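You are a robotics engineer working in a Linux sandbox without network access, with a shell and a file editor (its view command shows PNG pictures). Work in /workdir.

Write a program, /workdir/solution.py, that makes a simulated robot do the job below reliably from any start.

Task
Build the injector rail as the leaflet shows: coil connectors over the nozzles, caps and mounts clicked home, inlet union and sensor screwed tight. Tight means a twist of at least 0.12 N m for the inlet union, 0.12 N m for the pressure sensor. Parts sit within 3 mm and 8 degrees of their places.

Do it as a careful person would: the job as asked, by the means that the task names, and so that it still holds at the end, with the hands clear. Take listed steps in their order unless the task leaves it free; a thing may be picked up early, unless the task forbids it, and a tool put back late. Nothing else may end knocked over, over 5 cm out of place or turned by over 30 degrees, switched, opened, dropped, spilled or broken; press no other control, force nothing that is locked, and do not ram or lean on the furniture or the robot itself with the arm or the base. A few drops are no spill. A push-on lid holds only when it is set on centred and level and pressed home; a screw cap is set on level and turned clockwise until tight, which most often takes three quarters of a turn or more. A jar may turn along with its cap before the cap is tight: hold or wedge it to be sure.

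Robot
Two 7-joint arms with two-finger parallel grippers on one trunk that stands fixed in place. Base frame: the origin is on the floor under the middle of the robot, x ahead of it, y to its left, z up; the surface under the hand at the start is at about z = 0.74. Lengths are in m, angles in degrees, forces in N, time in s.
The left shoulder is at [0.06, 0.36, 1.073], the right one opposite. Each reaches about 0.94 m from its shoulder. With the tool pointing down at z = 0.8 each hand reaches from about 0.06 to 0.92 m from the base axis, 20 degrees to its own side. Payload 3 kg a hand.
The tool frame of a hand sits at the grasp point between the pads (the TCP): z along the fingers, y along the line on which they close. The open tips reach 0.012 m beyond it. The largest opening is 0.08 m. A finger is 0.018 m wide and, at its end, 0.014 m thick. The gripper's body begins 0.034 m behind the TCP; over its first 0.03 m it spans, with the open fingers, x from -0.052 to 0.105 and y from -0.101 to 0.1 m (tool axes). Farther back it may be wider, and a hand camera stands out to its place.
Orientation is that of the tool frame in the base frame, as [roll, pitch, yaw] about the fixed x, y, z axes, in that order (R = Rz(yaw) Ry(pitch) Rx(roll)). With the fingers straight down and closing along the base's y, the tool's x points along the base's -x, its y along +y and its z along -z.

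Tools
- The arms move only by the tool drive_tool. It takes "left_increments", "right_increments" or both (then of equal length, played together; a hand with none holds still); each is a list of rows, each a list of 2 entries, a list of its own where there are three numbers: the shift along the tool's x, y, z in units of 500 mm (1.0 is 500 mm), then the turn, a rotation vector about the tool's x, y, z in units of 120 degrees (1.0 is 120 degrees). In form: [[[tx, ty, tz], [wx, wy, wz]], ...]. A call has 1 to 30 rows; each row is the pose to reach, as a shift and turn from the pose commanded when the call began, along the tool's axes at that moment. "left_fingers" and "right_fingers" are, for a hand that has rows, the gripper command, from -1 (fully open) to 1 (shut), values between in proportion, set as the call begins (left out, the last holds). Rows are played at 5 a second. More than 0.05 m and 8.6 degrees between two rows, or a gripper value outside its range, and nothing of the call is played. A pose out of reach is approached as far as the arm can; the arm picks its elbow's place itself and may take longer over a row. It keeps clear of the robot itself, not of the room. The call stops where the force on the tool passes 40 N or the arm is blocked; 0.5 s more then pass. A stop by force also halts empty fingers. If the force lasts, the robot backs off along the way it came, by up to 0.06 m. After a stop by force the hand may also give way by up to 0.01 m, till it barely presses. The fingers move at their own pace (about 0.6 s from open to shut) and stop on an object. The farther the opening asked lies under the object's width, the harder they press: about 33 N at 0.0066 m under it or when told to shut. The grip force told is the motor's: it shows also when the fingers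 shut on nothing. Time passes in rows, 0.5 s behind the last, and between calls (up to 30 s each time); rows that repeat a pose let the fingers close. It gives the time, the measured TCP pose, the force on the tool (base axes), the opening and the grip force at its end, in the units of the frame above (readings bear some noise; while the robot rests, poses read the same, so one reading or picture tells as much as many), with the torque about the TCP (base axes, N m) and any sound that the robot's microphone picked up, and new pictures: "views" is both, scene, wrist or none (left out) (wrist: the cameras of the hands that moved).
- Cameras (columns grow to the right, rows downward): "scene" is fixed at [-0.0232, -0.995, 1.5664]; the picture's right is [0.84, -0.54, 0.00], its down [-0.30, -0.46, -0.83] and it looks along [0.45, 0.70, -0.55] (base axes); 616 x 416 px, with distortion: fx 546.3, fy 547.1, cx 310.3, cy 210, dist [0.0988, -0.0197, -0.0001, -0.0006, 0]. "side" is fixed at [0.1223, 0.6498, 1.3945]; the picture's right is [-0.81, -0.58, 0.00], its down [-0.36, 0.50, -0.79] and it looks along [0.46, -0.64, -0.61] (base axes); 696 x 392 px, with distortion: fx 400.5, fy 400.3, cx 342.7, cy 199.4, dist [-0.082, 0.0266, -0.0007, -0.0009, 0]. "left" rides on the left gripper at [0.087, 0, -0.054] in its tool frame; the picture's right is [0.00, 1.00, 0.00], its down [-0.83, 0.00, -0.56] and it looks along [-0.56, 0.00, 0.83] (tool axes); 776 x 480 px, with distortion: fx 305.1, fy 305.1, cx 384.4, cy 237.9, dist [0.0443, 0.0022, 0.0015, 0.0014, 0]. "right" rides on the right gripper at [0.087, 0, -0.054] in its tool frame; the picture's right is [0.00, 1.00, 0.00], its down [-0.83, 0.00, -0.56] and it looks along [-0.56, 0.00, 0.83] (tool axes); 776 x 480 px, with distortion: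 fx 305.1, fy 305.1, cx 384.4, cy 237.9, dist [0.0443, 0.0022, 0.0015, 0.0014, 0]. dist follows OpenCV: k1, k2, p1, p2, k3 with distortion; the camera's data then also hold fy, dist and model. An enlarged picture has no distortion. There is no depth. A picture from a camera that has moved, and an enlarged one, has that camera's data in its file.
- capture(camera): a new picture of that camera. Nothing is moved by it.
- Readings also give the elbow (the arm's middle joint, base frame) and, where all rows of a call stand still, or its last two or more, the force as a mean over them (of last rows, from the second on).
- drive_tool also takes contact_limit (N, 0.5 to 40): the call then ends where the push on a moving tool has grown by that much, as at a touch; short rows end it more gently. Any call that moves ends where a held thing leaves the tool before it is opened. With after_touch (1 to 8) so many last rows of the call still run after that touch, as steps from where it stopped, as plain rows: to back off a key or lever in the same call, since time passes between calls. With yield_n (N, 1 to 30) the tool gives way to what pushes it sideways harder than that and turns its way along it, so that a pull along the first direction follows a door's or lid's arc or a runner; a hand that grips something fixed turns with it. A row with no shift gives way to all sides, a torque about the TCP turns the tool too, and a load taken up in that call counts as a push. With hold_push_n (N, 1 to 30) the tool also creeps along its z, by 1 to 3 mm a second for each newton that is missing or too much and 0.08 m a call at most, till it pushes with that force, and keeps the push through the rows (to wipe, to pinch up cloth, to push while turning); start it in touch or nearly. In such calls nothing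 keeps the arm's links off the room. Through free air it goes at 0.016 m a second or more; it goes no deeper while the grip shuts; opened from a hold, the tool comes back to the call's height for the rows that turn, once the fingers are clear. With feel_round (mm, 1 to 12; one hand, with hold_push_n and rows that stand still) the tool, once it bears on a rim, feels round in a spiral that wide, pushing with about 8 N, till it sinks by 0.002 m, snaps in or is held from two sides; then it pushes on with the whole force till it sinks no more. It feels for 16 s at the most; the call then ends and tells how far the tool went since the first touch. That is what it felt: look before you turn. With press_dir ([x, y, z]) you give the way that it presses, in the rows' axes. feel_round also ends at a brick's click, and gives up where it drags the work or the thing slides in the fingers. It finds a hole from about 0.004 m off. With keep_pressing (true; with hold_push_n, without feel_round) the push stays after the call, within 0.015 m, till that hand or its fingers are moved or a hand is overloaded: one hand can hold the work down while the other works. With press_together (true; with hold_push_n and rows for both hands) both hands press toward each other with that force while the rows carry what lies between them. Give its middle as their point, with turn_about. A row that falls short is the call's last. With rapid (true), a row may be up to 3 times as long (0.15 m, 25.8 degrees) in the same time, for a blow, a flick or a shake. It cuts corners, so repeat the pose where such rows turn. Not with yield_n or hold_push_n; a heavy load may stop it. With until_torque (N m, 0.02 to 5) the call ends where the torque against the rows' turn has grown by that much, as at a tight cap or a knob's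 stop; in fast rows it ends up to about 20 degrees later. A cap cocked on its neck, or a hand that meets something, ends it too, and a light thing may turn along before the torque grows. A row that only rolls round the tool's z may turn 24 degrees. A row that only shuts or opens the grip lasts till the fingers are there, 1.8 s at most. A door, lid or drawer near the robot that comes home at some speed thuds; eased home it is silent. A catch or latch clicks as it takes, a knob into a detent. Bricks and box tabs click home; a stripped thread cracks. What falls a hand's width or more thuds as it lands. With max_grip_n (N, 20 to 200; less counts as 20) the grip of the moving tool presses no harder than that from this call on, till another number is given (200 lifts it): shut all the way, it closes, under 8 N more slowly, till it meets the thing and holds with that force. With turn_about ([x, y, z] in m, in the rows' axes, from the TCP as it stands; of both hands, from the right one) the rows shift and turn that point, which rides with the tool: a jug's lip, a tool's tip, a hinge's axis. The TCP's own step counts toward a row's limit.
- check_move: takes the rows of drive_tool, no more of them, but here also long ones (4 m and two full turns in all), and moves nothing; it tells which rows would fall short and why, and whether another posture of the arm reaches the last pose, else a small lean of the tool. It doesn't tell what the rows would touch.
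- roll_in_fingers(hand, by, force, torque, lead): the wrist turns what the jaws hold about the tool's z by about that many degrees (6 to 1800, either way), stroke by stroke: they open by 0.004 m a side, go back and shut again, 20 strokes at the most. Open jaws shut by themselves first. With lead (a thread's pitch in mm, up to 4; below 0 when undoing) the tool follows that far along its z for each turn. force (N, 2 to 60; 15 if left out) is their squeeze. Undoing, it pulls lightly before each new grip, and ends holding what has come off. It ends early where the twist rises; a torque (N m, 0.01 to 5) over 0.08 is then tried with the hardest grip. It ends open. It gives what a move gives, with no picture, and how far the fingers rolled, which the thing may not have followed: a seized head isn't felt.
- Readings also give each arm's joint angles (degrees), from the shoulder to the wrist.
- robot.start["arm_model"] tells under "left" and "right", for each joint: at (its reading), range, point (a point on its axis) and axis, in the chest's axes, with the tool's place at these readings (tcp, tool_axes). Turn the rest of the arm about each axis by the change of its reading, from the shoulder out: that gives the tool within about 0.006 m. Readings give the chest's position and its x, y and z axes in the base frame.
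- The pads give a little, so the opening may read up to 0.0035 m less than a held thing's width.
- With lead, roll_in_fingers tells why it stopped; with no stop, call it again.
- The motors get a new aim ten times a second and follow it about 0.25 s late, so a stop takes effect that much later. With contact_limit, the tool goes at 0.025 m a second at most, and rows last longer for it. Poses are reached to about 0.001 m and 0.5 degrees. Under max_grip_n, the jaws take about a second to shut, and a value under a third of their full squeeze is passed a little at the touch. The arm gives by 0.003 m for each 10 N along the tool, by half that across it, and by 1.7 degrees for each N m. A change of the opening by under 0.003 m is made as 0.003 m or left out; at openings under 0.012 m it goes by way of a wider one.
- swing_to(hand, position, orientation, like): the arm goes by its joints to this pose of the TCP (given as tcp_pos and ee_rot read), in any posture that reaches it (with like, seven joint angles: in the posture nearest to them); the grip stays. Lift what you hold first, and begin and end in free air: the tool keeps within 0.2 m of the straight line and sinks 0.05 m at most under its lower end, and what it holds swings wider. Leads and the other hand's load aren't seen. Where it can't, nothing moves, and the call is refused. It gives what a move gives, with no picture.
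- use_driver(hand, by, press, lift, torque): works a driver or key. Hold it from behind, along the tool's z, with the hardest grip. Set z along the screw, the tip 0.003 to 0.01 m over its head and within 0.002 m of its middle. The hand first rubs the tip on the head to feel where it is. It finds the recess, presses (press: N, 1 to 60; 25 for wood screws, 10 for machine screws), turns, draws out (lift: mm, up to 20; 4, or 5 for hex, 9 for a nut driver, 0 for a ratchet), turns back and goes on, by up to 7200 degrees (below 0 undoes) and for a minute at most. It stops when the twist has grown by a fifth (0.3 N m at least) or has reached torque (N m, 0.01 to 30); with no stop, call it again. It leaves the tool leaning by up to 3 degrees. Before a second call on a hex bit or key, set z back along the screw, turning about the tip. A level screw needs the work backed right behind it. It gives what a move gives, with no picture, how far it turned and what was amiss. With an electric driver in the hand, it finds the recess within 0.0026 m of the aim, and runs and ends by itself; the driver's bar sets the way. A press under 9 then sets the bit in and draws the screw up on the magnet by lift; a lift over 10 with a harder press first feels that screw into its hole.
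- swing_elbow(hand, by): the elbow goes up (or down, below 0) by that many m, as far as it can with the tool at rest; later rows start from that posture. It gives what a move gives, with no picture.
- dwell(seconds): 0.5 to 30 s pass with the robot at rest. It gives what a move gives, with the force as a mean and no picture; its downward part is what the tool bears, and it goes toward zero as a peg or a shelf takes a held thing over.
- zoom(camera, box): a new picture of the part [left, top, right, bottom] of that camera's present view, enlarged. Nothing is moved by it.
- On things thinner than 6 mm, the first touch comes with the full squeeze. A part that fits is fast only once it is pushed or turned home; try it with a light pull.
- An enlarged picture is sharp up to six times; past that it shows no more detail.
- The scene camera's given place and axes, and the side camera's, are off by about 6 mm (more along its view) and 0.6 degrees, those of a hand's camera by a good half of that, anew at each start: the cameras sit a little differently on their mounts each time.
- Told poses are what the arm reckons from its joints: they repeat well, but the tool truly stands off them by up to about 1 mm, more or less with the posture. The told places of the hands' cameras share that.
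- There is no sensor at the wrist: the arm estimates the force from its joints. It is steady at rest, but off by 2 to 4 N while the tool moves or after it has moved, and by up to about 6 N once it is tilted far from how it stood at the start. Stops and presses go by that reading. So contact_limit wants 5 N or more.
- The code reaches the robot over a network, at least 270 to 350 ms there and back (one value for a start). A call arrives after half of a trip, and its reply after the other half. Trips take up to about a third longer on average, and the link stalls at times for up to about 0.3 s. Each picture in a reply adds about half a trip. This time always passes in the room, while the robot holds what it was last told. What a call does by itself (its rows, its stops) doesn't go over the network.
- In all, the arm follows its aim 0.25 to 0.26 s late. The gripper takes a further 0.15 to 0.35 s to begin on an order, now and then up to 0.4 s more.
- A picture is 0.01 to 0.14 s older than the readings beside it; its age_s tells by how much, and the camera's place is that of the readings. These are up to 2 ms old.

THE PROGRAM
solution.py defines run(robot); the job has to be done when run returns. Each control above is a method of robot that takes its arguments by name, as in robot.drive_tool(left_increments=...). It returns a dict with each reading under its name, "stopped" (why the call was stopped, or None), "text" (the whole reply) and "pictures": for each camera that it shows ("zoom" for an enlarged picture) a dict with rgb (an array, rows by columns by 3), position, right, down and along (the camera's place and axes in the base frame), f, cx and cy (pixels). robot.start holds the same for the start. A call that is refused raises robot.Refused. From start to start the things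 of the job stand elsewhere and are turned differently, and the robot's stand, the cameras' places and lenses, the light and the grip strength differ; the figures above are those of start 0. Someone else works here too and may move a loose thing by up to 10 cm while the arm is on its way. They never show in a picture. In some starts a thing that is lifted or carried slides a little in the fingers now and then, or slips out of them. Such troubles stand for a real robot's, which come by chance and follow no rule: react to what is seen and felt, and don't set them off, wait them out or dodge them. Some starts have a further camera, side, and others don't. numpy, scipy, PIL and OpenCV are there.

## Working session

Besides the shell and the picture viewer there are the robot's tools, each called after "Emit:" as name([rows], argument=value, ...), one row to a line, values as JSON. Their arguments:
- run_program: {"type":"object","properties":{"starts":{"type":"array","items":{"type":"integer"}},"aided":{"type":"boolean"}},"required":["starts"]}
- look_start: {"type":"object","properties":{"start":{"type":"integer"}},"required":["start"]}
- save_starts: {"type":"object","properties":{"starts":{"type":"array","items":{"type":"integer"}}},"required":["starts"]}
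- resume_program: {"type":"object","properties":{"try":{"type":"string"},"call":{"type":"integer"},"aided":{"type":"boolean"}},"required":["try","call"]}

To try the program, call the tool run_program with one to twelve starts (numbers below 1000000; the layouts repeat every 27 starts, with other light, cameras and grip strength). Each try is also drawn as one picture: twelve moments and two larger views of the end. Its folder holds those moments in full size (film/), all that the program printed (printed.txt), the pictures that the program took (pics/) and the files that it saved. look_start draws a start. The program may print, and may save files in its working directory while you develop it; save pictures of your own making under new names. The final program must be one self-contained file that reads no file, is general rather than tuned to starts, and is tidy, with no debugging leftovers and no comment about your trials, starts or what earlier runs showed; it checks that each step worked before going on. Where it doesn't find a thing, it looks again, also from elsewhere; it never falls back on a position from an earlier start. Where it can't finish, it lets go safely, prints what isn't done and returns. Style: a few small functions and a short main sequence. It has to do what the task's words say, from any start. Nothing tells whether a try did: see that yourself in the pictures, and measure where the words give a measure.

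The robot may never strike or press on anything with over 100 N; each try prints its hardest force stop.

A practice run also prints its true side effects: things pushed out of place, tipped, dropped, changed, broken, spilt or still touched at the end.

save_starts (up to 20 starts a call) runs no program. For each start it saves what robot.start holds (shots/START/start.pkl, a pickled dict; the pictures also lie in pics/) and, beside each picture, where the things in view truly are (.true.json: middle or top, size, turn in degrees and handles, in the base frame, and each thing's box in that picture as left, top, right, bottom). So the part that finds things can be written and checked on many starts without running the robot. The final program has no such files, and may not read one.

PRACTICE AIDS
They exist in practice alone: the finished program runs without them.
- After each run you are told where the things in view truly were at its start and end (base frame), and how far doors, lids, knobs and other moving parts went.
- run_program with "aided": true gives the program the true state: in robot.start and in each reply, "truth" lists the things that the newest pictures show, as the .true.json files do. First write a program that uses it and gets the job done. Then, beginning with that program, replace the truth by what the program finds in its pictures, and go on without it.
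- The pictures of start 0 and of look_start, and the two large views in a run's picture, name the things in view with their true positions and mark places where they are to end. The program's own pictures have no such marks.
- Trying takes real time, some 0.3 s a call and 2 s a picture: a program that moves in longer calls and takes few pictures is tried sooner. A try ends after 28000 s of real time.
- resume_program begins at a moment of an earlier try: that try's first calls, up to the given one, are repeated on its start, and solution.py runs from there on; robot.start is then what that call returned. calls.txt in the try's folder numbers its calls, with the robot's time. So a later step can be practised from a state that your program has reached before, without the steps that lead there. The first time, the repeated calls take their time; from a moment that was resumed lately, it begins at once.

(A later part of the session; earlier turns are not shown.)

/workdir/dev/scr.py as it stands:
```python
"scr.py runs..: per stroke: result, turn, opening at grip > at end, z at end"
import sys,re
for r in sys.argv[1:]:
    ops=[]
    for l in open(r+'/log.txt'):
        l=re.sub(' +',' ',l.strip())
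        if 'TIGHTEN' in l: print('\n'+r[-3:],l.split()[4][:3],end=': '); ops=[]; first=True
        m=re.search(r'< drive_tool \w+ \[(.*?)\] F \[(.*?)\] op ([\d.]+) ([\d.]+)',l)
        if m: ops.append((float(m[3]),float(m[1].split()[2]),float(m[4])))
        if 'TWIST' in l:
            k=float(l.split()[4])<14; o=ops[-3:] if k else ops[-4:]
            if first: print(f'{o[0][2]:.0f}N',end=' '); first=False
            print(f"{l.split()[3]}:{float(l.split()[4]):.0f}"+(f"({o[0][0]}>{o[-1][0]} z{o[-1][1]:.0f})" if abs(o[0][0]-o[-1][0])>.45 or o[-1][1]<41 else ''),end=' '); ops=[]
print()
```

Emit:
run_program(starts=[364,362,372,373,374,375,376,377,378,379,380,381])

```text
start 364: the program ran to its end; ended at 1565 s after 633 calls; force stops 1, the hardest at 44 N; side effects: none; picture: runs/045_start364/film.png
truly, at the start (base frame, m): rail body middle [0.619, 0.058, 0.771], turned -92.0 degrees; plunger middle [0.68, -0.225, 0.757], turned -162.0 degrees; injector coil middle [0.49, 0.052, 0.754], turned -32.0 degrees; plunger middle [0.594, -0.09, 0.757], turned 175.0 degrees; injector coil middle [0.709, 0.19, 0.754], turned -17.0 degrees; plunger middle [0.663, -0.134, 0.757], turned -116.0 degrees; injector coil middle [0.606, 0.267, 0.754], turned -145.0 degrees; plunger middle [0.666, -0.173, 0.757], turned -108.0 degrees; injector coil middle [0.719, 0.355, 0.754], turned -111.0 degrees; rubber mount middle [0.424, -0.347, 0.75], turned -120.0 degrees; rubber mount middle [0.726, -0.292, 0.75], turned 117.0 degrees; inlet union middle [0.749, -0.088, 0.749], turned 105.0 degrees; pressure sensor middle [0.707, -0.145, 0.751], turned 23.0 degrees; coil cap middle [0.532, -0.031, 0.748], turned 142.0 degrees; coil cap middle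 [0.394, 0.193, 0.748], turned 80.0 degrees; coil cap middle [0.717, 0.289, 0.748], turned 106.0 degrees
truly, at the end (base frame, m): rail body middle [0.628, 0.058, 0.771], turned -95.0 degrees; plunger middle [0.618, 0.076, 0.79], turned -123.0 degrees; injector coil middle [0.61, 0.042, 0.781], turned -95.0 degrees; plunger middle [0.612, 0.008, 0.79], turned -148.0 degrees; injector coil middle [0.616, 0.111, 0.781], turned -96.0 degrees; plunger middle [0.615, 0.042, 0.79], turned -116.0 degrees; injector coil middle [0.613, 0.077, 0.781], turned -96.0 degrees; plunger middle [0.621, 0.111, 0.79], turned -108.0 degrees; injector coil middle [0.607, 0.008, 0.781], turned -95.0 degrees; rubber mount middle [0.659, -0.006, 0.763], turned -19.0 degrees; rubber mount middle [0.669, 0.117, 0.763], turned -6.0 degrees; inlet union middle [0.625, 0.155, 0.781], turned -52.0 degrees; pressure sensor middle [0.609, -0.036, 0.781], turned 22.0 degrees; coil cap middle [0.613, 0.009, 0.803], turned 51.0 degrees; coil cap middle [0.615, 0.042, 0.803], turned 80.0 degrees; coil cap middle [0.618, 0.076, 0.803], turned 23.0 degrees
[382] Setback: the plunger slipped out of the left hand.
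[497] Setback: the left hand did not get hold of the coil.
[631] The rail is built.
[632] END real 1835 cpu 162

start 362: the program ran to its end; ended at 1414 s after 598 calls; force stops 0; side effects: none; picture: runs/045_start362/film.png
truly, at the start (base frame, m): rail body middle [0.558, -0.055, 0.771], turned 3.0 degrees; plunger middle [0.617, -0.216, 0.757], turned 114.0 degrees; injector coil middle [0.694, 0.051, 0.754], turned -15.0 degrees; plunger middle [0.495, -0.448, 0.757], turned -12.0 degrees; injector coil middle [0.62, 0.394, 0.754], turned 32.0 degrees; plunger middle [0.585, -0.164, 0.757], turned -129.0 degrees; injector coil middle [0.75, 0.017, 0.754], turned -58.0 degrees; plunger middle [0.687, -0.249, 0.757], turned 98.0 degrees; injector coil middle [0.618, 0.243, 0.754], turned -19.0 degrees; rubber mount middle [0.481, -0.393, 0.75], turned 110.0 degrees; rubber mount middle [0.654, -0.318, 0.75], turned 1.0 degrees; inlet union middle [0.745, -0.173, 0.749], turned 94.0 degrees; pressure sensor middle [0.454, -0.332, 0.751], turned -14.0 degrees; coil cap middle [0.366, 0.234, 0.748], turned 42.0 degrees; coil cap middle [0.699, 0.149, 0.748], turned -90.0 degrees; coil cap middle [0.563, 0.057, 0.748], turned -108.0 degrees
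truly, at the end (base frame, m): rail body middle [0.569, -0.054, 0.771], turned -4.0 degrees; plunger middle [0.517, -0.062, 0.79], turned 145.0 degrees; injector coil middle [0.585, -0.073, 0.781], turned -4.0 degrees; plunger middle [0.619, -0.069, 0.79], turned 27.0 degrees; injector coil middle [0.551, -0.07, 0.781], turned -4.0 degrees; plunger middle [0.585, -0.067, 0.79], turned -117.0 degrees; injector coil middle [0.619, -0.075, 0.781], turned -4.0 degrees; plunger middle [0.551, -0.065, 0.79], turned 119.0 degrees; injector coil middle [0.516, -0.068, 0.781], turned -4.0 degrees; rubber mount middle [0.51, -0.014, 0.763], turned -95.0 degrees; rubber mount middle [0.633, -0.023, 0.763], turned -108.0 degrees; inlet union middle [0.472, -0.058, 0.781], turned -127.0 degrees; pressure sensor middle [0.664, -0.073, 0.781], turned -18.0 degrees; coil cap middle [0.619, -0.069, 0.803], turned 68.0 degrees; coil cap middle [0.585, -0.067, 0.803], turned -77.0 degrees; coil cap middle [0.517, -0.062, 0.803], turned -96.0 degrees
[596] The rail is built.
[597] END real 1636 cpu 149

start 372: the program ran to its end; ended at 1770 s after 736 calls; force stops 0; side effects: none; picture: runs/045_start372/film.png
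truly, at the start (base frame, m): rail body middle [0.459, 0.021, 0.771], turned -175.0 degrees; plunger middle [0.681, 0.169, 0.757], turned 31.0 degrees; injector coil middle [0.612, 0.355, 0.754], turned -109.0 degrees; plunger middle [0.725, 0.024, 0.757], turned 63.0 degrees; injector coil middle [0.643, 0.067, 0.754], turned 63.0 degrees; plunger middle [0.365, -0.181, 0.757], turned 149.0 degrees; injector coil middle [0.434, 0.284, 0.754], turned -58.0 degrees; plunger middle [0.385, -0.126, 0.757], turned 141.0 degrees; injector coil middle [0.589, 0.181, 0.754], turned 87.0 degrees; rubber mount middle [0.477, -0.092, 0.75], turned -151.0 degrees; rubber mount middle [0.616, -0.333, 0.75], turned 22.0 degrees; inlet union middle [0.646, -0.008, 0.749], turned -129.0 degrees; pressure sensor middle [0.539, -0.352, 0.751], turned -93.0 degrees; coil cap middle [0.495, 0.372, 0.748], turned -12.0 degrees; coil cap middle [0.608, 0.258, 0.748], turned -115.0 degrees; coil cap middle [0.708, 0.307, 0.748], turned 164.0 degrees
truly, at the end (base frame, m): rail body middle [0.471, 0.07, 0.771], turned 156.0 degrees; plunger middle [0.523, 0.06, 0.79], turned 26.0 degrees; injector coil middle [0.463, 0.093, 0.781], turned 157.0 degrees; plunger middle [0.492, 0.074, 0.79], turned 54.0 degrees; injector coil middle [0.494, 0.079, 0.781], turned 157.0 degrees; injector coil middle [0.431, 0.106, 0.781], turned 157.0 degrees; injector coil middle [0.525, 0.065, 0.781], turned 156.0 degrees; rubber mount middle [0.4, 0.062, 0.763], turned -50.0 degrees; rubber mount middle [0.514, 0.013, 0.763], turned -114.0 degrees; inlet union middle [0.564, 0.042, 0.781], turned -128.0 degrees; pressure sensor middle [0.388, 0.119, 0.781], turned -8.0 degrees; coil cap middle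 [0.429, 0.101, 0.803], turned -11.0 degrees; coil cap middle [0.522, 0.06, 0.803], turned -106.0 degrees; coil cap middle [0.46, 0.087, 0.803], turned 170.0 degrees; coil cap middle [0.491, 0.074, 0.803], turned 127.0 degrees; parts plate middle [0.575, -0.185, 0.747], turned -90.0 degrees
[62] Setback: the rubber mount slipped out of the right hand.
[281] Setback: the rail is not where it was.
[593] Setback: the coil slipped out of the left hand.
[733] The rail is built.
[734] END real 1977 cpu 268

start 373: the program ran to its end; ended at 1542 s after 645 calls; force stops 0; side effects: none; picture: runs/045_start373/film.png
truly, at the start (base frame, m): rail body middle [0.638, -0.104, 0.771], turned 95.0 degrees; plunger middle [0.487, -0.003, 0.757], turned 64.0 degrees; injector coil middle [0.627, 0.149, 0.754], turned -21.0 degrees; plunger middle [0.579, -0.495, 0.757], turned 107.0 degrees; injector coil middle [0.659, 0.338, 0.754], turned 107.0 degrees; plunger middle [0.468, -0.255, 0.757], turned -43.0 degrees; injector coil middle [0.519, 0.127, 0.754], turned -94.0 degrees; plunger middle [0.422, -0.163, 0.757], turned 57.0 degrees; injector coil middle [0.601, 0.283, 0.754], turned -65.0 degrees; rubber mount middle [0.436, -0.307, 0.75], turned -57.0 degrees; rubber mount middle [0.394, -0.403, 0.75], turned 139.0 degrees; inlet union middle [0.51, -0.166, 0.749], turned -164.0 degrees; pressure sensor middle [0.747, -0.042, 0.751], turned -105.0 degrees; coil cap middle [0.538, 0.028, 0.748], turned -99.0 degrees; coil cap middle [0.717, 0.145, 0.748], turned -107.0 degrees; coil cap middle [0.706, 0.093, 0.748], turned 8.0 degrees
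truly, at the end (base frame, m): rail body middle [0.645, -0.104, 0.771], turned 92.0 degrees; plunger middle [0.654, -0.052, 0.79], turned 79.0 degrees; injector coil middle [0.662, -0.086, 0.781], turned 93.0 degrees; injector coil middle [0.663, -0.121, 0.781], turned 92.0 degrees; plunger middle [0.657, -0.12, 0.79], turned -5.0 degrees; injector coil middle [0.664, -0.154, 0.781], turned 92.0 degrees; plunger middle [0.656, -0.086, 0.79], turned 43.0 degrees; injector coil middle [0.661, -0.052, 0.781], turned 92.0 degrees; rubber mount middle [0.612, -0.167, 0.763], turned -162.0 degrees; rubber mount middle [0.607, -0.043, 0.763], turned -14.0 degrees; inlet union middle [0.66, -0.199, 0.781], turned 56.0 degrees; pressure sensor middle [0.653, -0.007, 0.781], turned -160.0 degrees; coil cap middle [0.658, -0.154, 0.803], turned -112.0 degrees; coil cap middle [0.654, -0.052, 0.803], turned 165.0 degrees; coil cap middle [0.655, -0.086, 0.803], turned -110.0 degrees; coil cap middle [0.657, -0.12, 0.803], turned 41.0 degrees
[124] Setback: the right hand did not get hold of the inlet union.
[131] Setback: the right hand did not get hold of the inlet union.
[643] The rail is built.
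[644] END real 1717 cpu 183

start 374: the program ran to its end; ended at 1445 s after 567 calls; force stops 0; side effects: none; picture: runs/045_start374/film.png
truly, at the start (base frame, m): rail body middle [0.626, 0.143, 0.771], turned 93.0 degrees; plunger middle [0.724, -0.185, 0.757], turned 11.0 degrees; injector coil middle [0.521, 0.342, 0.754], turned -78.0 degrees; plunger middle [0.752, -0.096, 0.757], turned -21.0 degrees; injector coil middle [0.663, 0.466, 0.754], turned -10.0 degrees; plunger middle [0.822, 0.192, 0.757], turned 149.0 degrees; injector coil middle [0.503, 0.231, 0.754], turned -15.0 degrees; plunger middle [0.572, -0.273, 0.757], turned -70.0 degrees; injector coil middle [0.768, 0.497, 0.754], turned -5.0 degrees; rubber mount middle [0.457, -0.098, 0.75], turned 34.0 degrees; rubber mount middle [0.484, 0.137, 0.75], turned 76.0 degrees; inlet union middle [0.504, 0.006, 0.749], turned 145.0 degrees; pressure sensor middle [0.704, -0.253, 0.751], turned 75.0 degrees; coil cap middle [0.638, 0.684, 0.748], turned -130.0 degrees; coil cap middle [0.675, 0.579, 0.748], turned 14.0 degrees; coil cap middle [0.647, 0.379, 0.748], turned -29.0 degrees
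truly, at the end (base frame, m): rail body middle [0.631, 0.143, 0.771], turned 90.0 degrees; plunger middle [0.643, 0.16, 0.79], turned 53.0 degrees; injector coil middle [0.649, 0.091, 0.781], turned 90.0 degrees; plunger middle [0.643, 0.194, 0.79], turned 23.0 degrees; injector coil middle [0.649, 0.16, 0.781], turned 91.0 degrees; plunger middle [0.643, 0.125, 0.79], turned 134.0 degrees; injector coil middle [0.649, 0.125, 0.781], turned 90.0 degrees; plunger middle [0.643, 0.091, 0.79], turned -40.0 degrees; injector coil middle [0.649, 0.194, 0.781], turned 91.0 degrees; rubber mount middle [0.596, 0.204, 0.763], turned -13.0 degrees; rubber mount middle [0.596, 0.08, 0.763], turned 15.0 degrees; inlet union middle [0.643, 0.047, 0.781], turned -90.0 degrees; pressure sensor middle [0.643, 0.239, 0.781], turned 46.0 degrees; coil cap middle [0.643, 0.194, 0.803], turned -145.0 degrees; coil cap middle [0.643, 0.16, 0.803], turned 17.0 degrees; coil cap middle [0.643, 0.092, 0.803], turned -25.0 degrees
[566] The rail is built.
[567] END real 1637 cpu 130

start 375: the program ran to its end; ended at 1494 s after 630 calls; force stops 0; side effects: none; picture: runs/045_start375/film.png
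truly, at the start (base frame, m): rail body middle [0.66, 0.003, 0.771], turned 179.0 degrees; plunger middle [0.665, 0.147, 0.757], turned -112.0 degrees; injector coil middle [0.585, 0.402, 0.754], turned -131.0 degrees; plunger middle [0.503, 0.163, 0.757], turned -42.0 degrees; injector coil middle [0.615, 0.241, 0.754], turned 51.0 degrees; plunger middle [0.653, -0.148, 0.757], turned 176.0 degrees; injector coil middle [0.694, 0.387, 0.754], turned 82.0 degrees; plunger middle [0.523, -0.302, 0.757], turned -170.0 degrees; injector coil middle [0.552, 0.218, 0.754], turned -105.0 degrees; rubber mount middle [0.343, -0.048, 0.75], turned 151.0 degrees; rubber mount middle [0.592, 0.09, 0.75], turned -145.0 degrees; inlet union middle [0.557, 0.159, 0.749], turned 146.0 degrees; pressure sensor middle [0.759, -0.093, 0.751], turned -57.0 degrees; coil cap middle [0.737, 0.318, 0.748], turned -97.0 degrees; coil cap middle [0.448, 0.557, 0.748], turned -55.0 degrees; coil cap middle [0.48, 0.351, 0.748], turned 134.0 degrees
truly, at the end (base frame, m): rail body middle [0.619, 0.012, 0.771], turned -161.0 degrees; plunger middle [0.599, 0.017, 0.79], turned -93.0 degrees; injector coil middle [0.662, 0.044, 0.781], turned -162.0 degrees; plunger middle [0.632, 0.028, 0.79], turned -67.0 degrees; injector coil middle [0.598, 0.022, 0.781], turned -161.0 degrees; plunger middle [0.567, 0.006, 0.79], turned -167.0 degrees; injector coil middle [0.63, 0.033, 0.781], turned -162.0 degrees; plunger middle [0.664, 0.039, 0.79], turned -167.0 degrees; injector coil middle [0.565, 0.012, 0.781], turned -161.0 degrees; rubber mount middle [0.689, -0.002, 0.763], turned 108.0 degrees; rubber mount middle [0.572, -0.042, 0.763], turned -105.0 degrees; inlet union middle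 [0.707, 0.053, 0.781], turned -86.0 degrees; pressure sensor middle [0.525, -0.008, 0.781], turned 143.0 degrees; coil cap middle [0.6, 0.017, 0.803], turned -83.0 degrees; coil cap middle [0.632, 0.028, 0.803], turned -141.0 degrees; coil cap middle [0.664, 0.039, 0.803], turned 78.0 degrees
[629] The rail is built.
[630] END real 1629 cpu 142

start 376: the program ran to its end; ended at 1493 s after 602 calls; force stops 0; side effects: none; picture: runs/045_start376/film.png
truly, at the start (base frame, m): rail body middle [0.571, 0.053, 0.771], turned 14.0 degrees; plunger middle [0.448, -0.163, 0.757], turned 54.0 degrees; injector coil middle [0.427, 0.175, 0.754], turned 113.0 degrees; plunger middle [0.495, -0.267, 0.757], turned 138.0 degrees; injector coil middle [0.554, 0.376, 0.754], turned -176.0 degrees; plunger middle [0.518, -0.055, 0.757], turned 143.0 degrees; injector coil middle [0.446, 0.335, 0.754], turned -149.0 degrees; plunger middle [0.419, -0.06, 0.757], turned -69.0 degrees; injector coil middle [0.507, 0.49, 0.754], turned -145.0 degrees; rubber mount middle [0.428, -0.333, 0.75], turned 36.0 degrees; rubber mount middle [0.754, -0.193, 0.75], turned -51.0 degrees; inlet union middle [0.643, -0.248, 0.749], turned 1.0 degrees; pressure sensor middle [0.367, -0.138, 0.751], turned -22.0 degrees; coil cap middle [0.616, 0.404, 0.748], turned 6.0 degrees; coil cap middle [0.549, 0.314, 0.748], turned 33.0 degrees; coil cap middle [0.498, 0.185, 0.748], turned 160.0 degrees
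truly, at the end (base frame, m): rail body middle [0.579, 0.054, 0.771], turned 11.0 degrees; plunger middle [0.598, 0.046, 0.79], turned 64.0 degrees; injector coil middle [0.565, 0.033, 0.781], turned 11.0 degrees; plunger middle [0.564, 0.04, 0.79], turned 153.0 degrees; injector coil middle [0.599, 0.04, 0.781], turned 11.0 degrees; plunger middle [0.531, 0.033, 0.79], turned 158.0 degrees; injector coil middle [0.632, 0.047, 0.781], turned 11.0 degrees; plunger middle [0.631, 0.053, 0.79], turned -69.0 degrees; injector coil middle [0.532, 0.027, 0.781], turned 11.0 degrees; rubber mount middle [0.511, 0.077, 0.763], turned 82.0 degrees; rubber mount middle [0.632, 0.101, 0.763], turned -82.0 degrees; inlet union middle [0.487, 0.024, 0.781], turned 71.0 degrees; pressure sensor middle [0.675, 0.062, 0.781], turned -3.0 degrees; coil cap middle [0.531, 0.033, 0.803], turned 3.0 degrees; coil cap middle [0.564, 0.039, 0.803], turned 45.0 degrees; coil cap middle [0.631, 0.053, 0.803], turned -173.0 degrees
[600] The rail is built.
[601] END real 1636 cpu 139

start 377: the program ran to its end; ended at 1410 s after 580 calls; force stops 1, the hardest at 41 N; side effects: none; picture: runs/045_start377/film.png
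truly, at the start (base frame, m): rail body middle [0.562, 0.027, 0.771], turned -179.0 degrees; plunger middle [0.697, 0.188, 0.757], turned -30.0 degrees; injector coil middle [0.564, 0.365, 0.754], turned -80.0 degrees; plunger middle [0.697, 0.231, 0.757], turned 8.0 degrees; injector coil middle [0.629, 0.342, 0.754], turned 5.0 degrees; plunger middle [0.668, 0.124, 0.757], turned -144.0 degrees; injector coil middle [0.74, 0.412, 0.754], turned 28.0 degrees; plunger middle [0.608, -0.346, 0.757], turned 18.0 degrees; injector coil middle [0.597, 0.244, 0.754], turned -46.0 degrees; rubber mount middle [0.484, -0.08, 0.75], turned -176.0 degrees; rubber mount middle [0.539, -0.088, 0.75], turned -62.0 degrees; inlet union middle [0.794, 0.042, 0.749], turned -103.0 degrees; pressure sensor middle [0.766, -0.067, 0.751], turned 67.0 degrees; coil cap middle [0.659, 0.198, 0.748], turned 44.0 degrees; coil cap middle [0.546, 0.128, 0.748], turned -98.0 degrees; coil cap middle [0.599, 0.463, 0.748], turned -153.0 degrees
truly, at the end (base frame, m): rail body middle [0.567, 0.035, 0.771], turned 177.0 degrees; plunger middle [0.619, 0.043, 0.79], turned -35.0 degrees; injector coil middle [0.586, 0.051, 0.781], turned 176.0 degrees; plunger middle [0.585, 0.045, 0.79], turned -6.0 degrees; injector coil middle [0.62, 0.049, 0.781], turned 176.0 degrees; plunger middle [0.551, 0.047, 0.79], turned -119.0 degrees; injector coil middle [0.517, 0.055, 0.781], turned 177.0 degrees; plunger middle [0.516, 0.049, 0.79], turned 28.0 degrees; injector coil middle [0.552, 0.053, 0.781], turned 176.0 degrees; rubber mount middle [0.627, -0.004, 0.763], turned -92.0 degrees; rubber mount middle [0.503, 0.003, 0.763], turned -93.0 degrees; inlet union middle [0.664, 0.041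, 0.781], turned -93.0 degrees; pressure sensor middle [0.472, 0.051, 0.781], turned -18.0 degrees; coil cap middle [0.619, 0.043, 0.803], turned 28.0 degrees; coil cap middle [0.517, 0.049, 0.803], turned -9.0 degrees; coil cap middle [0.585, 0.045, 0.803], turned -66.0 degrees
[579] The rail is built.
[580] END real 1624 cpu 138

start 378: the program ran to its end; ended at 1590 s after 682 calls; force stops 0; side effects: none; picture: runs/045_start378/film.png
truly, at the start (base frame, m): rail body middle [0.608, -0.019, 0.771], turned -91.0 degrees; plunger middle [0.4, -0.248, 0.757], turned 163.0 degrees; injector coil middle [0.708, 0.144, 0.754], turned -87.0 degrees; plunger middle [0.694, 0.011, 0.757], turned 56.0 degrees; injector coil middle [0.603, 0.277, 0.754], turned 137.0 degrees; plunger middle [0.496, -0.176, 0.757], turned -101.0 degrees; injector coil middle [0.474, 0.093, 0.754], turned -145.0 degrees; plunger middle [0.742, -0.058, 0.757], turned 126.0 degrees; injector coil middle [0.455, 0.368, 0.754], turned -171.0 degrees; rubber mount middle [0.566, -0.413, 0.75], turned -110.0 degrees; rubber mount middle [0.742, -0.101, 0.75], turned 34.0 degrees; inlet union middle [0.774, -0.223, 0.749], turned -34.0 degrees; pressure sensor middle [0.731, -0.298, 0.751], turned 66.0 degrees; coil cap middle [0.62, 0.341, 0.748], turned 110.0 degrees; coil cap middle [0.528, 0.17, 0.748], turned -32.0 degrees; coil cap middle [0.547, 0.374, 0.748], turned -34.0 degrees
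truly, at the end (base frame, m): rail body middle [0.617, -0.017, 0.771], turned -94.0 degrees; plunger middle [0.602, -0.068, 0.79], turned 141.0 degrees; injector coil middle [0.603, 0.035, 0.781], turned -94.0 degrees; plunger middle [0.604, -0.034, 0.79], turned 21.0 degrees; injector coil middle [0.598, -0.034, 0.781], turned -94.0 degrees; plunger middle [0.609, 0.035, 0.79], turned -121.0 degrees; injector coil middle [0.601, 0.001, 0.781], turned -94.0 degrees; plunger middle [0.606, 0.001, 0.79], turned 127.0 degrees; injector coil middle [0.596, -0.068, 0.781], turned -93.0 degrees; rubber mount middle [0.656, 0.042, 0.763], turned -4.0 degrees; rubber mount middle [0.648, -0.081, 0.763], turned 143.0 degrees; inlet union middle [0.611, 0.079, 0.781], turned -63.0 degrees; pressure sensor middle [0.599, -0.112, 0.781], turned 26.0 degrees; coil cap middle [0.608, 0.034, 0.803], turned 14.0 degrees; coil cap middle [0.604, -0.033, 0.803], turned -32.0 degrees; coil cap middle [0.606, 0.0, 0.803], turned -37.0 degrees
[147] Setback: the rubber mount slipped out of the right hand.
[199] Setback: the right hand did not get hold of the inlet union.
[680] The rail is built.
[681] END real 1849 cpu 180

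start 379: the program ran to its end; ended at 1574 s after 626 calls; force stops 0; side effects: none; picture: runs/045_start379/film.png
truly, at the start (base frame, m): rail body middle [0.548, -0.141, 0.771], turned -153.0 degrees; plunger middle [0.644, -0.26, 0.757], turned -15.0 degrees; injector coil middle [0.706, 0.22, 0.754], turned -138.0 degrees; plunger middle [0.434, -0.289, 0.757], turned 71.0 degrees; injector coil middle [0.772, -0.044, 0.754], turned -35.0 degrees; plunger middle [0.778, -0.287, 0.757], turned -43.0 degrees; injector coil middle [0.626, 0.264, 0.754], turned 146.0 degrees; plunger middle [0.56, -0.423, 0.757], turned -125.0 degrees; injector coil middle [0.705, 0.099, 0.754], turned -127.0 degrees; rubber mount middle [0.815, -0.172, 0.75], turned -133.0 degrees; rubber mount middle [0.471, -0.32, 0.75], turned -80.0 degrees; inlet union middle [0.82, -0.418, 0.749], turned 67.0 degrees; pressure sensor middle [0.713, -0.084, 0.751], turned -73.0 degrees; coil cap middle [0.762, 0.027, 0.748], turned -96.0 degrees; coil cap middle [0.559, 0.009, 0.748], turned 175.0 degrees; coil cap middle [0.499, 0.04, 0.748], turned 28.0 degrees
truly, at the end (base frame, m): rail body middle [0.551, -0.129, 0.771], turned -159.0 degrees; plunger middle [0.595, -0.1, 0.79], turned 5.0 degrees; injector coil middle [0.561, -0.106, 0.781], turned -160.0 degrees; plunger middle [0.53, -0.123, 0.79], turned 15.0 degrees; injector coil middle [0.496, -0.13, 0.781], turned -159.0 degrees; plunger middle [0.563, -0.112, 0.79], turned -17.0 degrees; injector coil middle [0.593, -0.094, 0.781], turned -160.0 degrees; plunger middle [0.498, -0.136, 0.79], turned -104.0 degrees; injector coil middle [0.528, -0.118, 0.781], turned -159.0 degrees; rubber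 mount middle [0.505, -0.184, 0.763], turned 108.0 degrees; rubber mount middle [0.621, -0.14, 0.763], turned -68.0 degrees; inlet union middle [0.636, -0.084, 0.781], turned -98.0 degrees; pressure sensor middle [0.457, -0.152, 0.781], turned -180.0 degrees; coil cap middle [0.499, -0.136, 0.803], turned -76.0 degrees; coil cap middle [0.594, -0.1, 0.803], turned 153.0 degrees; coil cap middle [0.562, -0.112, 0.803], turned -15.0 degrees
[456] Setback: the left hand did not get hold of the coil.
[624] The rail is built.
[625] END real 1867 cpu 189

start 380: the program ran to its end; ended at 1712 s after 674 calls; force stops 0; side effects: none; picture: runs/045_start380/film.png
truly, at the start (base frame, m): rail body middle [0.47, 0.002, 0.771], turned -133.0 degrees; plunger middle [0.608, 0.009, 0.757], turned 163.0 degrees; injector coil middle [0.674, 0.109, 0.754], turned -47.0 degrees; plunger middle [0.481, -0.453, 0.757], turned -72.0 degrees; injector coil middle [0.688, 0.012, 0.754], turned -116.0 degrees; plunger middle [0.703, -0.051, 0.757], turned 160.0 degrees; injector coil middle [0.558, 0.235, 0.754], turned 51.0 degrees; plunger middle [0.508, -0.199, 0.757], turned 40.0 degrees; injector coil middle [0.553, 0.458, 0.754], turned 141.0 degrees; rubber mount middle [0.461, -0.4, 0.75], turned 15.0 degrees; rubber mount middle [0.712, -0.322, 0.75], turned 40.0 degrees; inlet union middle [0.401, -0.338, 0.749], turned 156.0 degrees; pressure sensor middle [0.442, -0.19, 0.751], turned 167.0 degrees; coil cap middle [0.557, 0.15, 0.748], turned -66.0 degrees; coil cap middle [0.529, 0.35, 0.748], turned 10.0 degrees; coil cap middle [0.69, 0.348, 0.748], turned 56.0 degrees
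truly, at the end (base frame, m): rail body middle [0.473, 0.003, 0.771], turned -134.0 degrees; plunger middle [0.477, 0.023, 0.79], turned 148.0 degrees; injector coil middle [0.497, 0.051, 0.781], turned -136.0 degrees; plunger middle [0.501, 0.047, 0.79], turned -75.0 degrees; injector coil middle [0.473, 0.027, 0.781], turned -135.0 degrees; plunger middle [0.453, -0.002, 0.79], turned 162.0 degrees; injector coil middle [0.449, 0.002, 0.781], turned -135.0 degrees; plunger middle [0.429, -0.026, 0.79], turned 100.0 degrees; injector coil middle [0.425, -0.022, 0.781], turned -134.0 degrees; rubber mount middle [0.542, 0.022, 0.763], turned -46.0 degrees; rubber mount middle [0.456, -0.067, 0.763], turned -59.0 degrees; inlet union middle [0.532, 0.079, 0.781], turned -89.0 degrees; pressure sensor middle [0.398, -0.058, 0.781], turned 1.0 degrees; coil cap middle [0.453, -0.002, 0.803], turned -61.0 degrees; coil cap middle [0.43, -0.026, 0.803], turned -24.0 degrees; coil cap middle [0.501, 0.047, 0.803], turned -76.0 degrees
[673] The rail is built.
[674] END real 1920 cpu 138

start 381: the program ran to its end; ended at 1612 s after 680 calls; force stops 2, the hardest at 50 N; side effects: none; picture: runs/045_start381/film.png
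truly, at the start (base frame, m): rail body middle [0.49, 0.051, 0.771], turned 91.0 degrees; plunger middle [0.721, -0.432, 0.757], turned -158.0 degrees; injector coil middle [0.571, -0.156, 0.754], turned -76.0 degrees; plunger middle [0.676, -0.137, 0.757], turned -179.0 degrees; injector coil middle [0.687, 0.301, 0.754], turned -34.0 degrees; plunger middle [0.803, -0.326, 0.757], turned -86.0 degrees; injector coil middle [0.817, 0.158, 0.754], turned 117.0 degrees; plunger middle [0.779, -0.239, 0.757], turned -60.0 degrees; injector coil middle [0.615, 0.304, 0.754], turned 107.0 degrees; rubber mount middle [0.602, -0.395, 0.75], turned -135.0 degrees; rubber mount middle [0.8, -0.143, 0.75], turned 107.0 degrees; inlet union middle [0.64, -0.004, 0.749], turned -80.0 degrees; pressure sensor middle [0.689, 0.067, 0.751], turned -82.0 degrees; coil cap middle [0.745, 0.011, 0.748], turned 82.0 degrees; coil cap middle [0.635, 0.108, 0.748], turned 6.0 degrees; coil cap middle [0.725, 0.145, 0.748], turned 176.0 degrees
truly, at the end (base frame, m): rail body middle [0.516, 0.052, 0.771], turned 74.0 degrees; injector coil middle [0.537, 0.063, 0.781], turned 74.0 degrees; plunger middle [0.522, 0.032, 0.79], turned 128.0 degrees; injector coil middle [0.527, 0.03, 0.781], turned 74.0 degrees; plunger middle [0.541, 0.098, 0.79], turned -73.0 degrees; injector coil middle [0.546, 0.097, 0.781], turned 74.0 degrees; plunger middle [0.532, 0.065, 0.79], turned -32.0 degrees; injector coil middle [0.518, -0.003, 0.781], turned 74.0 degrees; rubber mount middle [0.498, 0.121, 0.763], turned -19.0 degrees; rubber mount middle [0.465, 0.002, 0.763], turned 162.0 degrees; inlet union middle [0.501, -0.044, 0.781], turned 44.0 degrees; pressure sensor middle [0.553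, 0.141, 0.781], turned -163.0 degrees; coil cap middle [0.54, 0.098, 0.803], turned 79.0 degrees; coil cap middle [0.522, 0.032, 0.803], turned 46.0 degrees; coil cap middle [0.531, 0.065, 0.803], turned 178.0 degrees; coil cap middle [0.513, 0.0, 0.803], turned 74.0 degrees
[103] Setback: the right hand met something beside the rubber mount.
[107] Setback: the rubber mount is not where it was.
[277] Setback: the rail is not where it was.
[418] Setback: the plunger slipped out of the right hand.
[508] Setback: the left hand did not get hold of the coil.
[679] The rail is built.
[680] END real 1791 cpu 181
```

```bash
cd /workdir/dev; cat lg; for s in 364 377 381; do echo == $s; grep -n -i "force" ../runs/045_start$s/log.txt | grep -v "contact" | cut -c1-260 | head -5; done; python scr.py ../runs/045_start372 ../runs/045_start381 ../runs/045_start375; cat src/z_dev.py
```

```text
#!/bin/bash
# lg run from to [grep -v pattern]
awk -v a=$2 -v b=$3 '{n=substr($1,2)+0} n>=a&&n<=b' /workdir/runs/$1/log.txt | grep -v -E "${4:-zzzz}" | tr -s ' ' | cut -c1-230
== 364
439:[607 1496s]     < drive_tool left [615.   41.7  67.4] F [0.8, 0.1, 0.9] op 21.3 30.9 ['heard: snap', 'stopped in row 18 (left hand): the force on the tool passed its limit at 44 N (the readings are from after the stop); the commanded pose is now the measur
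== 377
420:[575 1401s]     < drive_tool left [516.8  49.2  70.4] F [-1.0, 0.5, 1.0] op 20.8 40.7 ['heard: snap', 'stopped in row 17 (left hand): the force on the tool passed its limit at 41 N (the readings are from after the stop); the commanded pose is now the measu
== 381
485:[655 1547s]     < drive_tool left [531.   65.4  67.4] F [-0.5, 0.4, 1.6] op 20.9 35.1 ['heard: snap', 'stopped in row 15 (left hand): the force on the tool passed its limit at 50 N (the readings are from after the stop); the commanded pose is now the measu
503:[675 1604s]     < drive_tool left [540.3  98.   67.4] F [-2.5, -1.2, 0.5] op 20.9 35.1 ['heard: snap', 'stopped in row 17 (left hand): the force on the tool passed its limit at 50 N (the readings are from after the stop); the commanded pose is now the meas

372 inl: 41N 0:15 0:15 0:15 0:15 0:15 0:15 0:11 0:13 0:15 0:15(21.1>19.1 z43) 0:6 0:14 0:15(19.3>19.8 z43) 1:2 1:0 1:2 
372 pre: 41N 0:15 0:15 0:15 0:15 0:14 0:14 0:15 1:1 1:0 1:0 
381 inl: 35N 0:15(21.2>19.1 z42) 0:15 0:15 0:15 0:15 0:15 0:15 0:15 0:11 1:2 1:1 0:6 3:15(19.1>20.2 z44) 
381 pre: 35N 0:15 0:15 0:15 0:15 0:15 0:9 0:15 0:5 1:1 1:0 1:0 
375 inl: 40N 0:15 0:15 0:15 0:15 0:15 0:15(21.5>19.1 z40) 0:15 0:15 0:15 0:11 1:2 3:15(19.1>20.6 z40) 
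375 pre: 40N 0:15 0:15 0:15 0:15 0:15 0:15 0:15 1:2 0:5 1:2 0:13 0:14 1:1 

# ================================================================ DEV LOGGING
import time, pickle, sys as _sys, functools
np.set_printoptions(precision=1,suppress=True,linewidth=200)
_G=globals(); _S=dict(n=0,v=0,t0=time.time(),clock=0,truth=None,d=0)
_F=open('log.txt','w'); _print=print
def _log(*a): _print(f"[{_S['n']} {_S['clock']:.0f}s]"+' '*_S['d'],*a,flush=True,file=_F)
def print(*a):
    _log('PRINT',*a)
    _print(f"[{_S['n']}]",*a)
def _d(x):
    if isinstance(x,Thing): return f"{x.kind.name}@{x.middle-TABLE*Z} t{x.tilt:.0f} h{bearing(axis(x.at,0)):.0f}"
    if isinstance(x,(Arm,Kind)): return x.name
    if isinstance(x,Seat): return f"{x.kind.name}{x.spot}"
    if isinstance(x,np.ndarray) and x.shape==(4,4): return f"{place(x)-TABLE*Z} y{wrap(bearing(axis(x,1))-90):.0f} p{np.degrees(np.arcsin(-x[2,0])):.0f}"
    if isinstance(x,(float,np.floating)): return f"{x:.2f}"
    if isinstance(x,Bench) or callable(x): return ''
    return str(x)
def _trace(name):
    f=_G[name]
    def g(*a,**k):
        _log(name.upper(),*[_d(x) for x in a]); _S['d']+=1
        try: return f(*a,**k)
        finally: _S['d']-=1
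    _G[name]=g
for _n in 'pick hand_over set_down insert inspect look_round fasten tighten press_top draw_rail_near bare_place'.split():
    if _n in _G: _trace(_n)
class _Robot:
    def __init__(s,r): s.r=r; s.start=r.start; s.Refused=r.Refused
    def __getattr__(s,n):
        def g(**k):
            _S['n']+=1
            try: o=getattr(s.r,n)(**k)
            except s.Refused as e: _S['n']-=1; _log('  REFUSED',n,e,{a:np.array(b) for a,b in k.items() if 'incr' not in a}); raise
            _S['clock']=o.get('clock',_S['clock'])
            if o.get('truth'): _S['truth']=o['truth']
            if n not in('zoom','capture'):
                x=[l for l in o['text'].split('\n') if l and not l.startswith(('left_','right_','chest','clock','truth','left joints','right joints')) and 'stops so far' not in l]
                h=k.get('hand') or ('left' if 'left_increments' in k else 'right')
                if x or 'hold_push_n' in k or k.get(h+'_fingers')==1: _log('  <',n,h,np.array(o[h+'_tcp_pos'])*1000-TABLE*Z,'F',o[h+'_contact_force'],'op',round(o[h+'_opening']*1000,1),o[h+'_finger_force'],*([np.round(o[h+'_joint angles'])] if n[0]=='r' else []),[l.replace('the force on the tool changed by as much as was asked; the commanded pose now lies on the row\'s line, as far along as the tool got','touch') for l in x])
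            return o
        return g
_KN={id(k.shape):k for k in (RAIL,PLATE,*LEAFLET)}
def _snap(view,items,tag):
    im=np.clip(view.rgb,0,255).astype(np.uint8)
    pickle.dump(dict(jpg=cv2.imencode('.jpg',im,[1,95])[1],focal=view.focal,centre=view.centre,camera=view.camera,items=[(k.name,at) for k,at in items],
        screens=[(_KN[id(s)].name if id(s) in _KN else round(-2*s.pieces[0][:,1].max()),at) for s,at in view.screens],truth=_S['truth']),open(f"v{_S['n']:04d}_{tag}.pkl",'wb'))
_fit=fit
def fit(view,shape,guesses,*a):
    s,at=_fit(view,shape,guesses,*a); who=_sys._getframe(1).f_code.co_name
    if who not in('identify','find_large'):
        _log('  fit',who,f'{s:.2f}',apply(at,shape.middle)-apply(guesses[0],shape.middle),rotvec(at@inv(guesses[0]))); _snap(view,[(_KN[id(shape)],at),(_KN[id(shape)],guesses[0])],who)
    _S.setdefault('fits',[]).append((round(float(s),2),_KN[id(shape)].name))
    return s,at
_fh=fit_held
def fit_held(view,held):
    s,at=_fh(view,held); _log('  fit check_grip',f'{s:.2f}',Thing(held.kind,at).middle-held.middle,rotvec(at@inv(held.at))); _snap(view,[(held.kind,at),(held.kind,held.at)],'check_grip'); return s,at
_identify=identify
def identify(view,point,*a,**k):
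    _S['fits']=[]; t=_identify(view,point,*a,**k); _log('  identify',point-TABLE*Z,'->',_d(t),t and round(t.score,2),sorted(_S['fits'])[::-1][:2]); _snap(view,[(t.kind,t.at)] if t else [],'id'); return t
_fp=find_parts
def find_parts(bench,arm,view): _snap(view,[],'scan'); _fp(bench,arm,view)
_scan=scan
def scan(bench,arm,*a,**k):
    _log('SCAN',arm.name,_d(arm.tool)); _scan(bench,arm,*a,**k); t=bench.table
    _log('  missing',[k.name for k in bench.missing()],'large',[_d(x) for x in bench.loose if not x.kind.spots],'table',t.near,t.right,t.left,t.far[(t.ys>t.right+30)&(t.ys<t.left-30)][::50])
_pres=presence
def presence(view,rail,seated):
    _snap(view,[(seated.kind,seated.at),(RAIL,rail.at)],'presence'); p=_pres(view,rail,seated); _log('  presence',seated.kind.name,f'{p:.2f}'); return p
_foot=foot_height
def foot_height(bench,arm):
    h=_foot(bench,arm); _log('  depth',round(arm.held.kind.mouth-h,1),'xy',place(inv(bench.rail.at)@arm.load.at)[:2]); return h
def _dump(bench,f):
    pickle.dump(dict(table={k:v for k,v in bench.table.__dict__.items() if k!='votes' or f=='survey.pkl'},poses=[(a.tool,a.joints,a.opening,a.failed) for a in bench.arms],loose=[(t.kind.name,t.at) for t in bench.loose],arms=[(a.mount,a.gains,a.held and (a.held.kind.name,a.held.at)) for a in bench.arms],seats=[(s.filled,s.fastened,s.checked) for s in bench.seats]),open(f,'wb'))
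_survey=survey
class _Stop(Exception): pass
def survey(bench):
    _S['bench']=bench; _survey(bench); _dump(bench,'survey.pkl'); _log('SURVEYED',len(bench.loose),'missing',[k.name for k in bench.missing()],f"real {time.time()-_S['t0']:.0f}")
    if _G.get('SURVEY_ONLY'): raise _Stop
_adv=advance
def advance(bench,seat): _dump(bench,f"b{_S['n']:04d}.pkl"); _adv(bench,seat)
_tw=Arm.twist
def _twist(a):
    t=a.tool; r=_tw(a); _log('  TWIST',r,round(rotvec(inv(t)@a.tool)[2],1)); return r
Arm.twist=_twist
_run=run
def run(robot):
    try: _run(_Robot(robot))
    except _Stop: pass
    print('END',f"real {time.time()-_S['t0']:.0f} cpu {time.process_time():.0f}")
```

```bash
cd /workdir/dev; ./lg 045_start372 190 284 "identify" | cut -c1-200 | awk 'NR<45 || NR>80'; echo; ./lg 045_start381 195 280 "identify|drive_tool" | cut -c1-200
```

```text
[191 488s] < drive_tool left [554.8 44.6 44.7] F [1.2, -0.1, 2.1] op 21.6 40.4 []
[192 490s] < drive_tool left [554.9 44.6 44.7] F [-4.0, 3.4, 15.5] op 21.6 40.9 []
[193 494s] < drive_tool left [554.9 44.6 44.6] F [-4.6, 3.9, 16.3] op 21.6 41.3 []
[194 495s] < drive_tool left [554.9 44.6 44.6] F [-0.4, 1.0, 5.1] op 21.6 41.3 []
[194 495s] TWIST 0 14.7
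[198 502s] < drive_tool left [554.6 44.2 45. ] F [-1.6, 1.8, 2.0] op 21.6 40.8 []
[199 504s] < drive_tool left [554.6 44.1 45. ] F [-6.8, 5.1, 15.3] op 21.6 40.4 []
[200 508s] < drive_tool left [554.7 44.2 44.9] F [-6.7, 3.4, 16.7] op 21.6 41.0 []
[201 510s] < drive_tool left [554.7 44.2 44.9] F [-2.5, 0.6, 5.9] op 21.6 40.8 []
[201 510s] TWIST 0 14.8
[205 517s] < drive_tool left [555.4 43.9 44.5] F [-0.8, 0.0, 1.1] op 21.6 41.3 []
[206 519s] < drive_tool left [555.4 43.9 44.5] F [-5.9, 3.4, 14.4] op 21.6 40.4 []
[207 523s] < drive_tool left [555.6 43.8 44.3] F [-6.8, 4.5, 16.3] op 21.6 40.6 []
[208 525s] < drive_tool left [555.6 43.8 44.3] F [-2.7, 1.8, 5.1] op 21.6 40.5 []
[208 525s] TWIST 0 14.6
[212 533s] < drive_tool left [554.1 44.6 43.9] F [-0.9, 0.3, 1.6] op 21.4 40.9 []
[213 535s] < drive_tool left [554.1 44.6 43.9] F [-6.1, 3.9, 14.8] op 21.4 40.5 []
[214 540s] < drive_tool left [554.4 44.4 43.7] F [-5.5, 4.4, 14.3] op 21.4 41.2 []
[215 542s] < drive_tool left [554.4 44.4 43.7] F [-2.2, 2.1, 5.6] op 21.4 41.8 []
[215 542s] TWIST 0 15.1
[219 549s] < drive_tool left [554.7 43.7 44.2] F [-0.3, -0.1, 0.9] op 21.4 41.3 []
[220 551s] < drive_tool left [554.7 43.7 44.2] F [-6.3, 3.9, 16.5] op 21.4 41.2 []
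[221 555s] < drive_tool left [554.8 43.9 44. ] F [-1.2, 0.9, 2.0] op 21.4 40.6 ['stopped in row 12 (left hand): the torque grew by the amount asked; the commanded pose is now the measured one']
[221 555s] TWIST 0 11.1
[225 562s] < drive_tool left [554.3 44.6 44.5] F [-0.8, 0.7, 0.2] op 21.4 41.2 []
[226 564s] < drive_tool left [554.3 44.5 44.4] F [-6.6, 4.7, 16.0] op 21.4 41.0 []
[227 569s] < drive_tool left [555.2 44.4 43.5] F [0.2, 1.4, -0.6] op 21.8 40.5 ['stopped in row 14 (left hand): the torque grew by the amount asked; the commanded pose is now the measured one']
[227 569s] TWIST 0 12.7
[231 576s] < drive_tool left [555. 44. 44.8] F [0.3, 0.6, 1.1] op 21.4 41.1 []
[232 578s] < drive_tool left [555. 44. 44.8] F [-4.8, 4.0, 14.3] op 21.4 41.1 []
[233 583s] < drive_tool left [556.6 43.2 44.8] F [-0.7, 3.0, 17.0] op 21.1 41.2 []
[234 585s] < drive_tool left [556.4 43.3 44.8] F [2.3, -1.1, 3.6] op 21.1 41.7 []
[234 585s] TWIST 0 14.9
[238 593s] < drive_tool left [554.4 44.5 44.4] F [-1.2, 0.4, 1.0] op 21.1 40.8 []
[239 595s] < drive_tool left [554.5 44.4 44.4] F [-7.0, 4.2, 16.5] op 21.1 41.3 []
[240 599s] < drive_tool left [554.3 44.6 42.6] F [-4.1, 5.6, 13.6] op 19.1 40.9 []
[241 601s] < drive_tool left [554.3 44.6 42.6] F [-0.7, 3.5, 4.7] op 19.1 41.0 []
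[241 601s] TWIST 0 14.6
[245 608s] < drive_tool left [553.9 43.5 44.3] F [0.0, 1.0, 1.0] op 19.1 40.8 []
[246 610s] < drive_tool left [554.1 43.4 44.2] F [-5.8, 4.7, 15.8] op 19.1 41.5 []
[247 613s] < drive_tool left [555.6 43.4 43.8] F [-1.5, -0.1, 2.1] op 19.1 41.2 ['stopped in row 7 (left hand): the torque grew by the amount asked; the commanded pose is now the measured one']
[247 613s] TWIST 0 5.5
[251 619s] < drive_tool left [554.5 44.6 44.9] F [0.4, 0.6, 1.4] op 19.1 41.2 []
[252 621s] < drive_tool left [554.6 44.6 44.8] F [-4.7, 3.9, 14.6] op 19.1 41.1 []

[200 492s] TWIST 0 15.0
[207 507s] TWIST 0 14.9
[214 521s] TWIST 0 14.8
[221 536s] TWIST 0 15.1
[228 552s] TWIST 0 14.9
[235 566s] TWIST 0 15.1
[242 581s] TWIST 0 14.8
[248 594s] TWIST 0 10.8
[254 607s] TWIST 1 2.3
[260 617s] TWIST 1 1.1
[266 629s] TWIST 0 5.9
[273 647s] TWIST 3 14.9
[275 651s] INSPECT inlet union(-96, -11.5)
[277 654s] fit sight_rail 0.43 [24.1 3.4 0. ] [ -0. -0.1 -10.2]
[277 654s] PRINT Setback: the rail is not where it was.
[277 654s] LOOK_ROUND inlet union
[277 654s] SCAN right [501.5 -45.9 134.8] y151 p-0
[278 654s] missing [] large ['parts plate@[ 589. -287.9 7.7] t0 h98', 'rail@[514.3 54.1 31.1] t0 h76'] table 316 -588 608 [868 868 866 866 866 874 874 874 872 872 972 998]
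[278 654s] INSPECT inlet union(-96, -11.5)
```

```bash
cd /workdir/dev; ./lg 045_start372 172 191 "identify" | cut -c1-200;  ./lg 045_start372 253 290 "identify|drive_tool" | cut -c1-200; for s in ../runs/042_* ../runs/045_*; do echo -n "${s##*start} "; grep -A40 -E "TWIST" $s/log.txt | grep -A1 -E "INSPECT (inlet|pressure)" | grep sight_rail | sed -E 's/.*sight_rail//' | tr -s ' ' | awk '{printf "%s | ", $0}'; echo; done
```

```text
[172 444s] fit sight_rail 0.75 [-1.5 1.2 0.2] [-0.1 -0.1 0.4]
[173 444s] presence inlet union 0.45
[173 444s] TIGHTEN left inlet union(-96, -11.5)
[177 457s] < drive_tool left [554.3 44. 44.8] F [0.3, 0.6, 1.1] op 21.8 41.3 []
[178 458s] < drive_tool left [554.3 44. 44.7] F [-4.5, 4.0, 14.6] op 21.8 40.6 []
[179 462s] < drive_tool left [554.6 44. 44.7] F [-6.7, 4.4, 17.2] op 21.8 41.0 []
[180 464s] < drive_tool left [554.6 44. 44.7] F [-2.4, 1.6, 6.3] op 21.8 40.8 []
[180 464s] TWIST 0 14.7
[184 472s] < drive_tool left [554.1 44.2 45. ] F [-1.8, 0.3, 0.6] op 21.6 41.4 []
[185 474s] < drive_tool left [554.1 44.1 45. ] F [-6.9, 4.4, 15.8] op 21.6 41.2 []
[186 479s] < drive_tool left [554.3 44.2 45. ] F [-5.6, 3.8, 15.9] op 21.4 40.7 []
[187 481s] < drive_tool left [554.3 44.2 45. ] F [-1.5, 0.8, 4.8] op 21.4 41.0 []
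[187 481s] TWIST 0 15.0
[191 488s] < drive_tool left [554.8 44.6 44.7] F [1.2, -0.1, 2.1] op 21.6 40.4 []
[253 628s] TWIST 0 13.5
[260 643s] TWIST 0 14.7
[266 654s] TWIST 1 1.7
[272 664s] TWIST 1 0.5
[278 674s] TWIST 1 1.9
[280 678s] INSPECT inlet union(-96, -11.5)
[281 678s] fit sight_rail 0.38 [-1. 21.1 0. ] [-0. -0. -7.3]
[281 678s] PRINT Setback: the rail is not where it was.
[281 678s] LOOK_ROUND inlet union
[281 678s] SCAN left [555.9 43.4 135. ] y-15 p1
348 
349 
350 
351 
352 
353 
354 
355 
356 
357 
358 
359 
362 
364 
372 
373 
374 
375 
376 
377 
378 
379 
380 
381 
```

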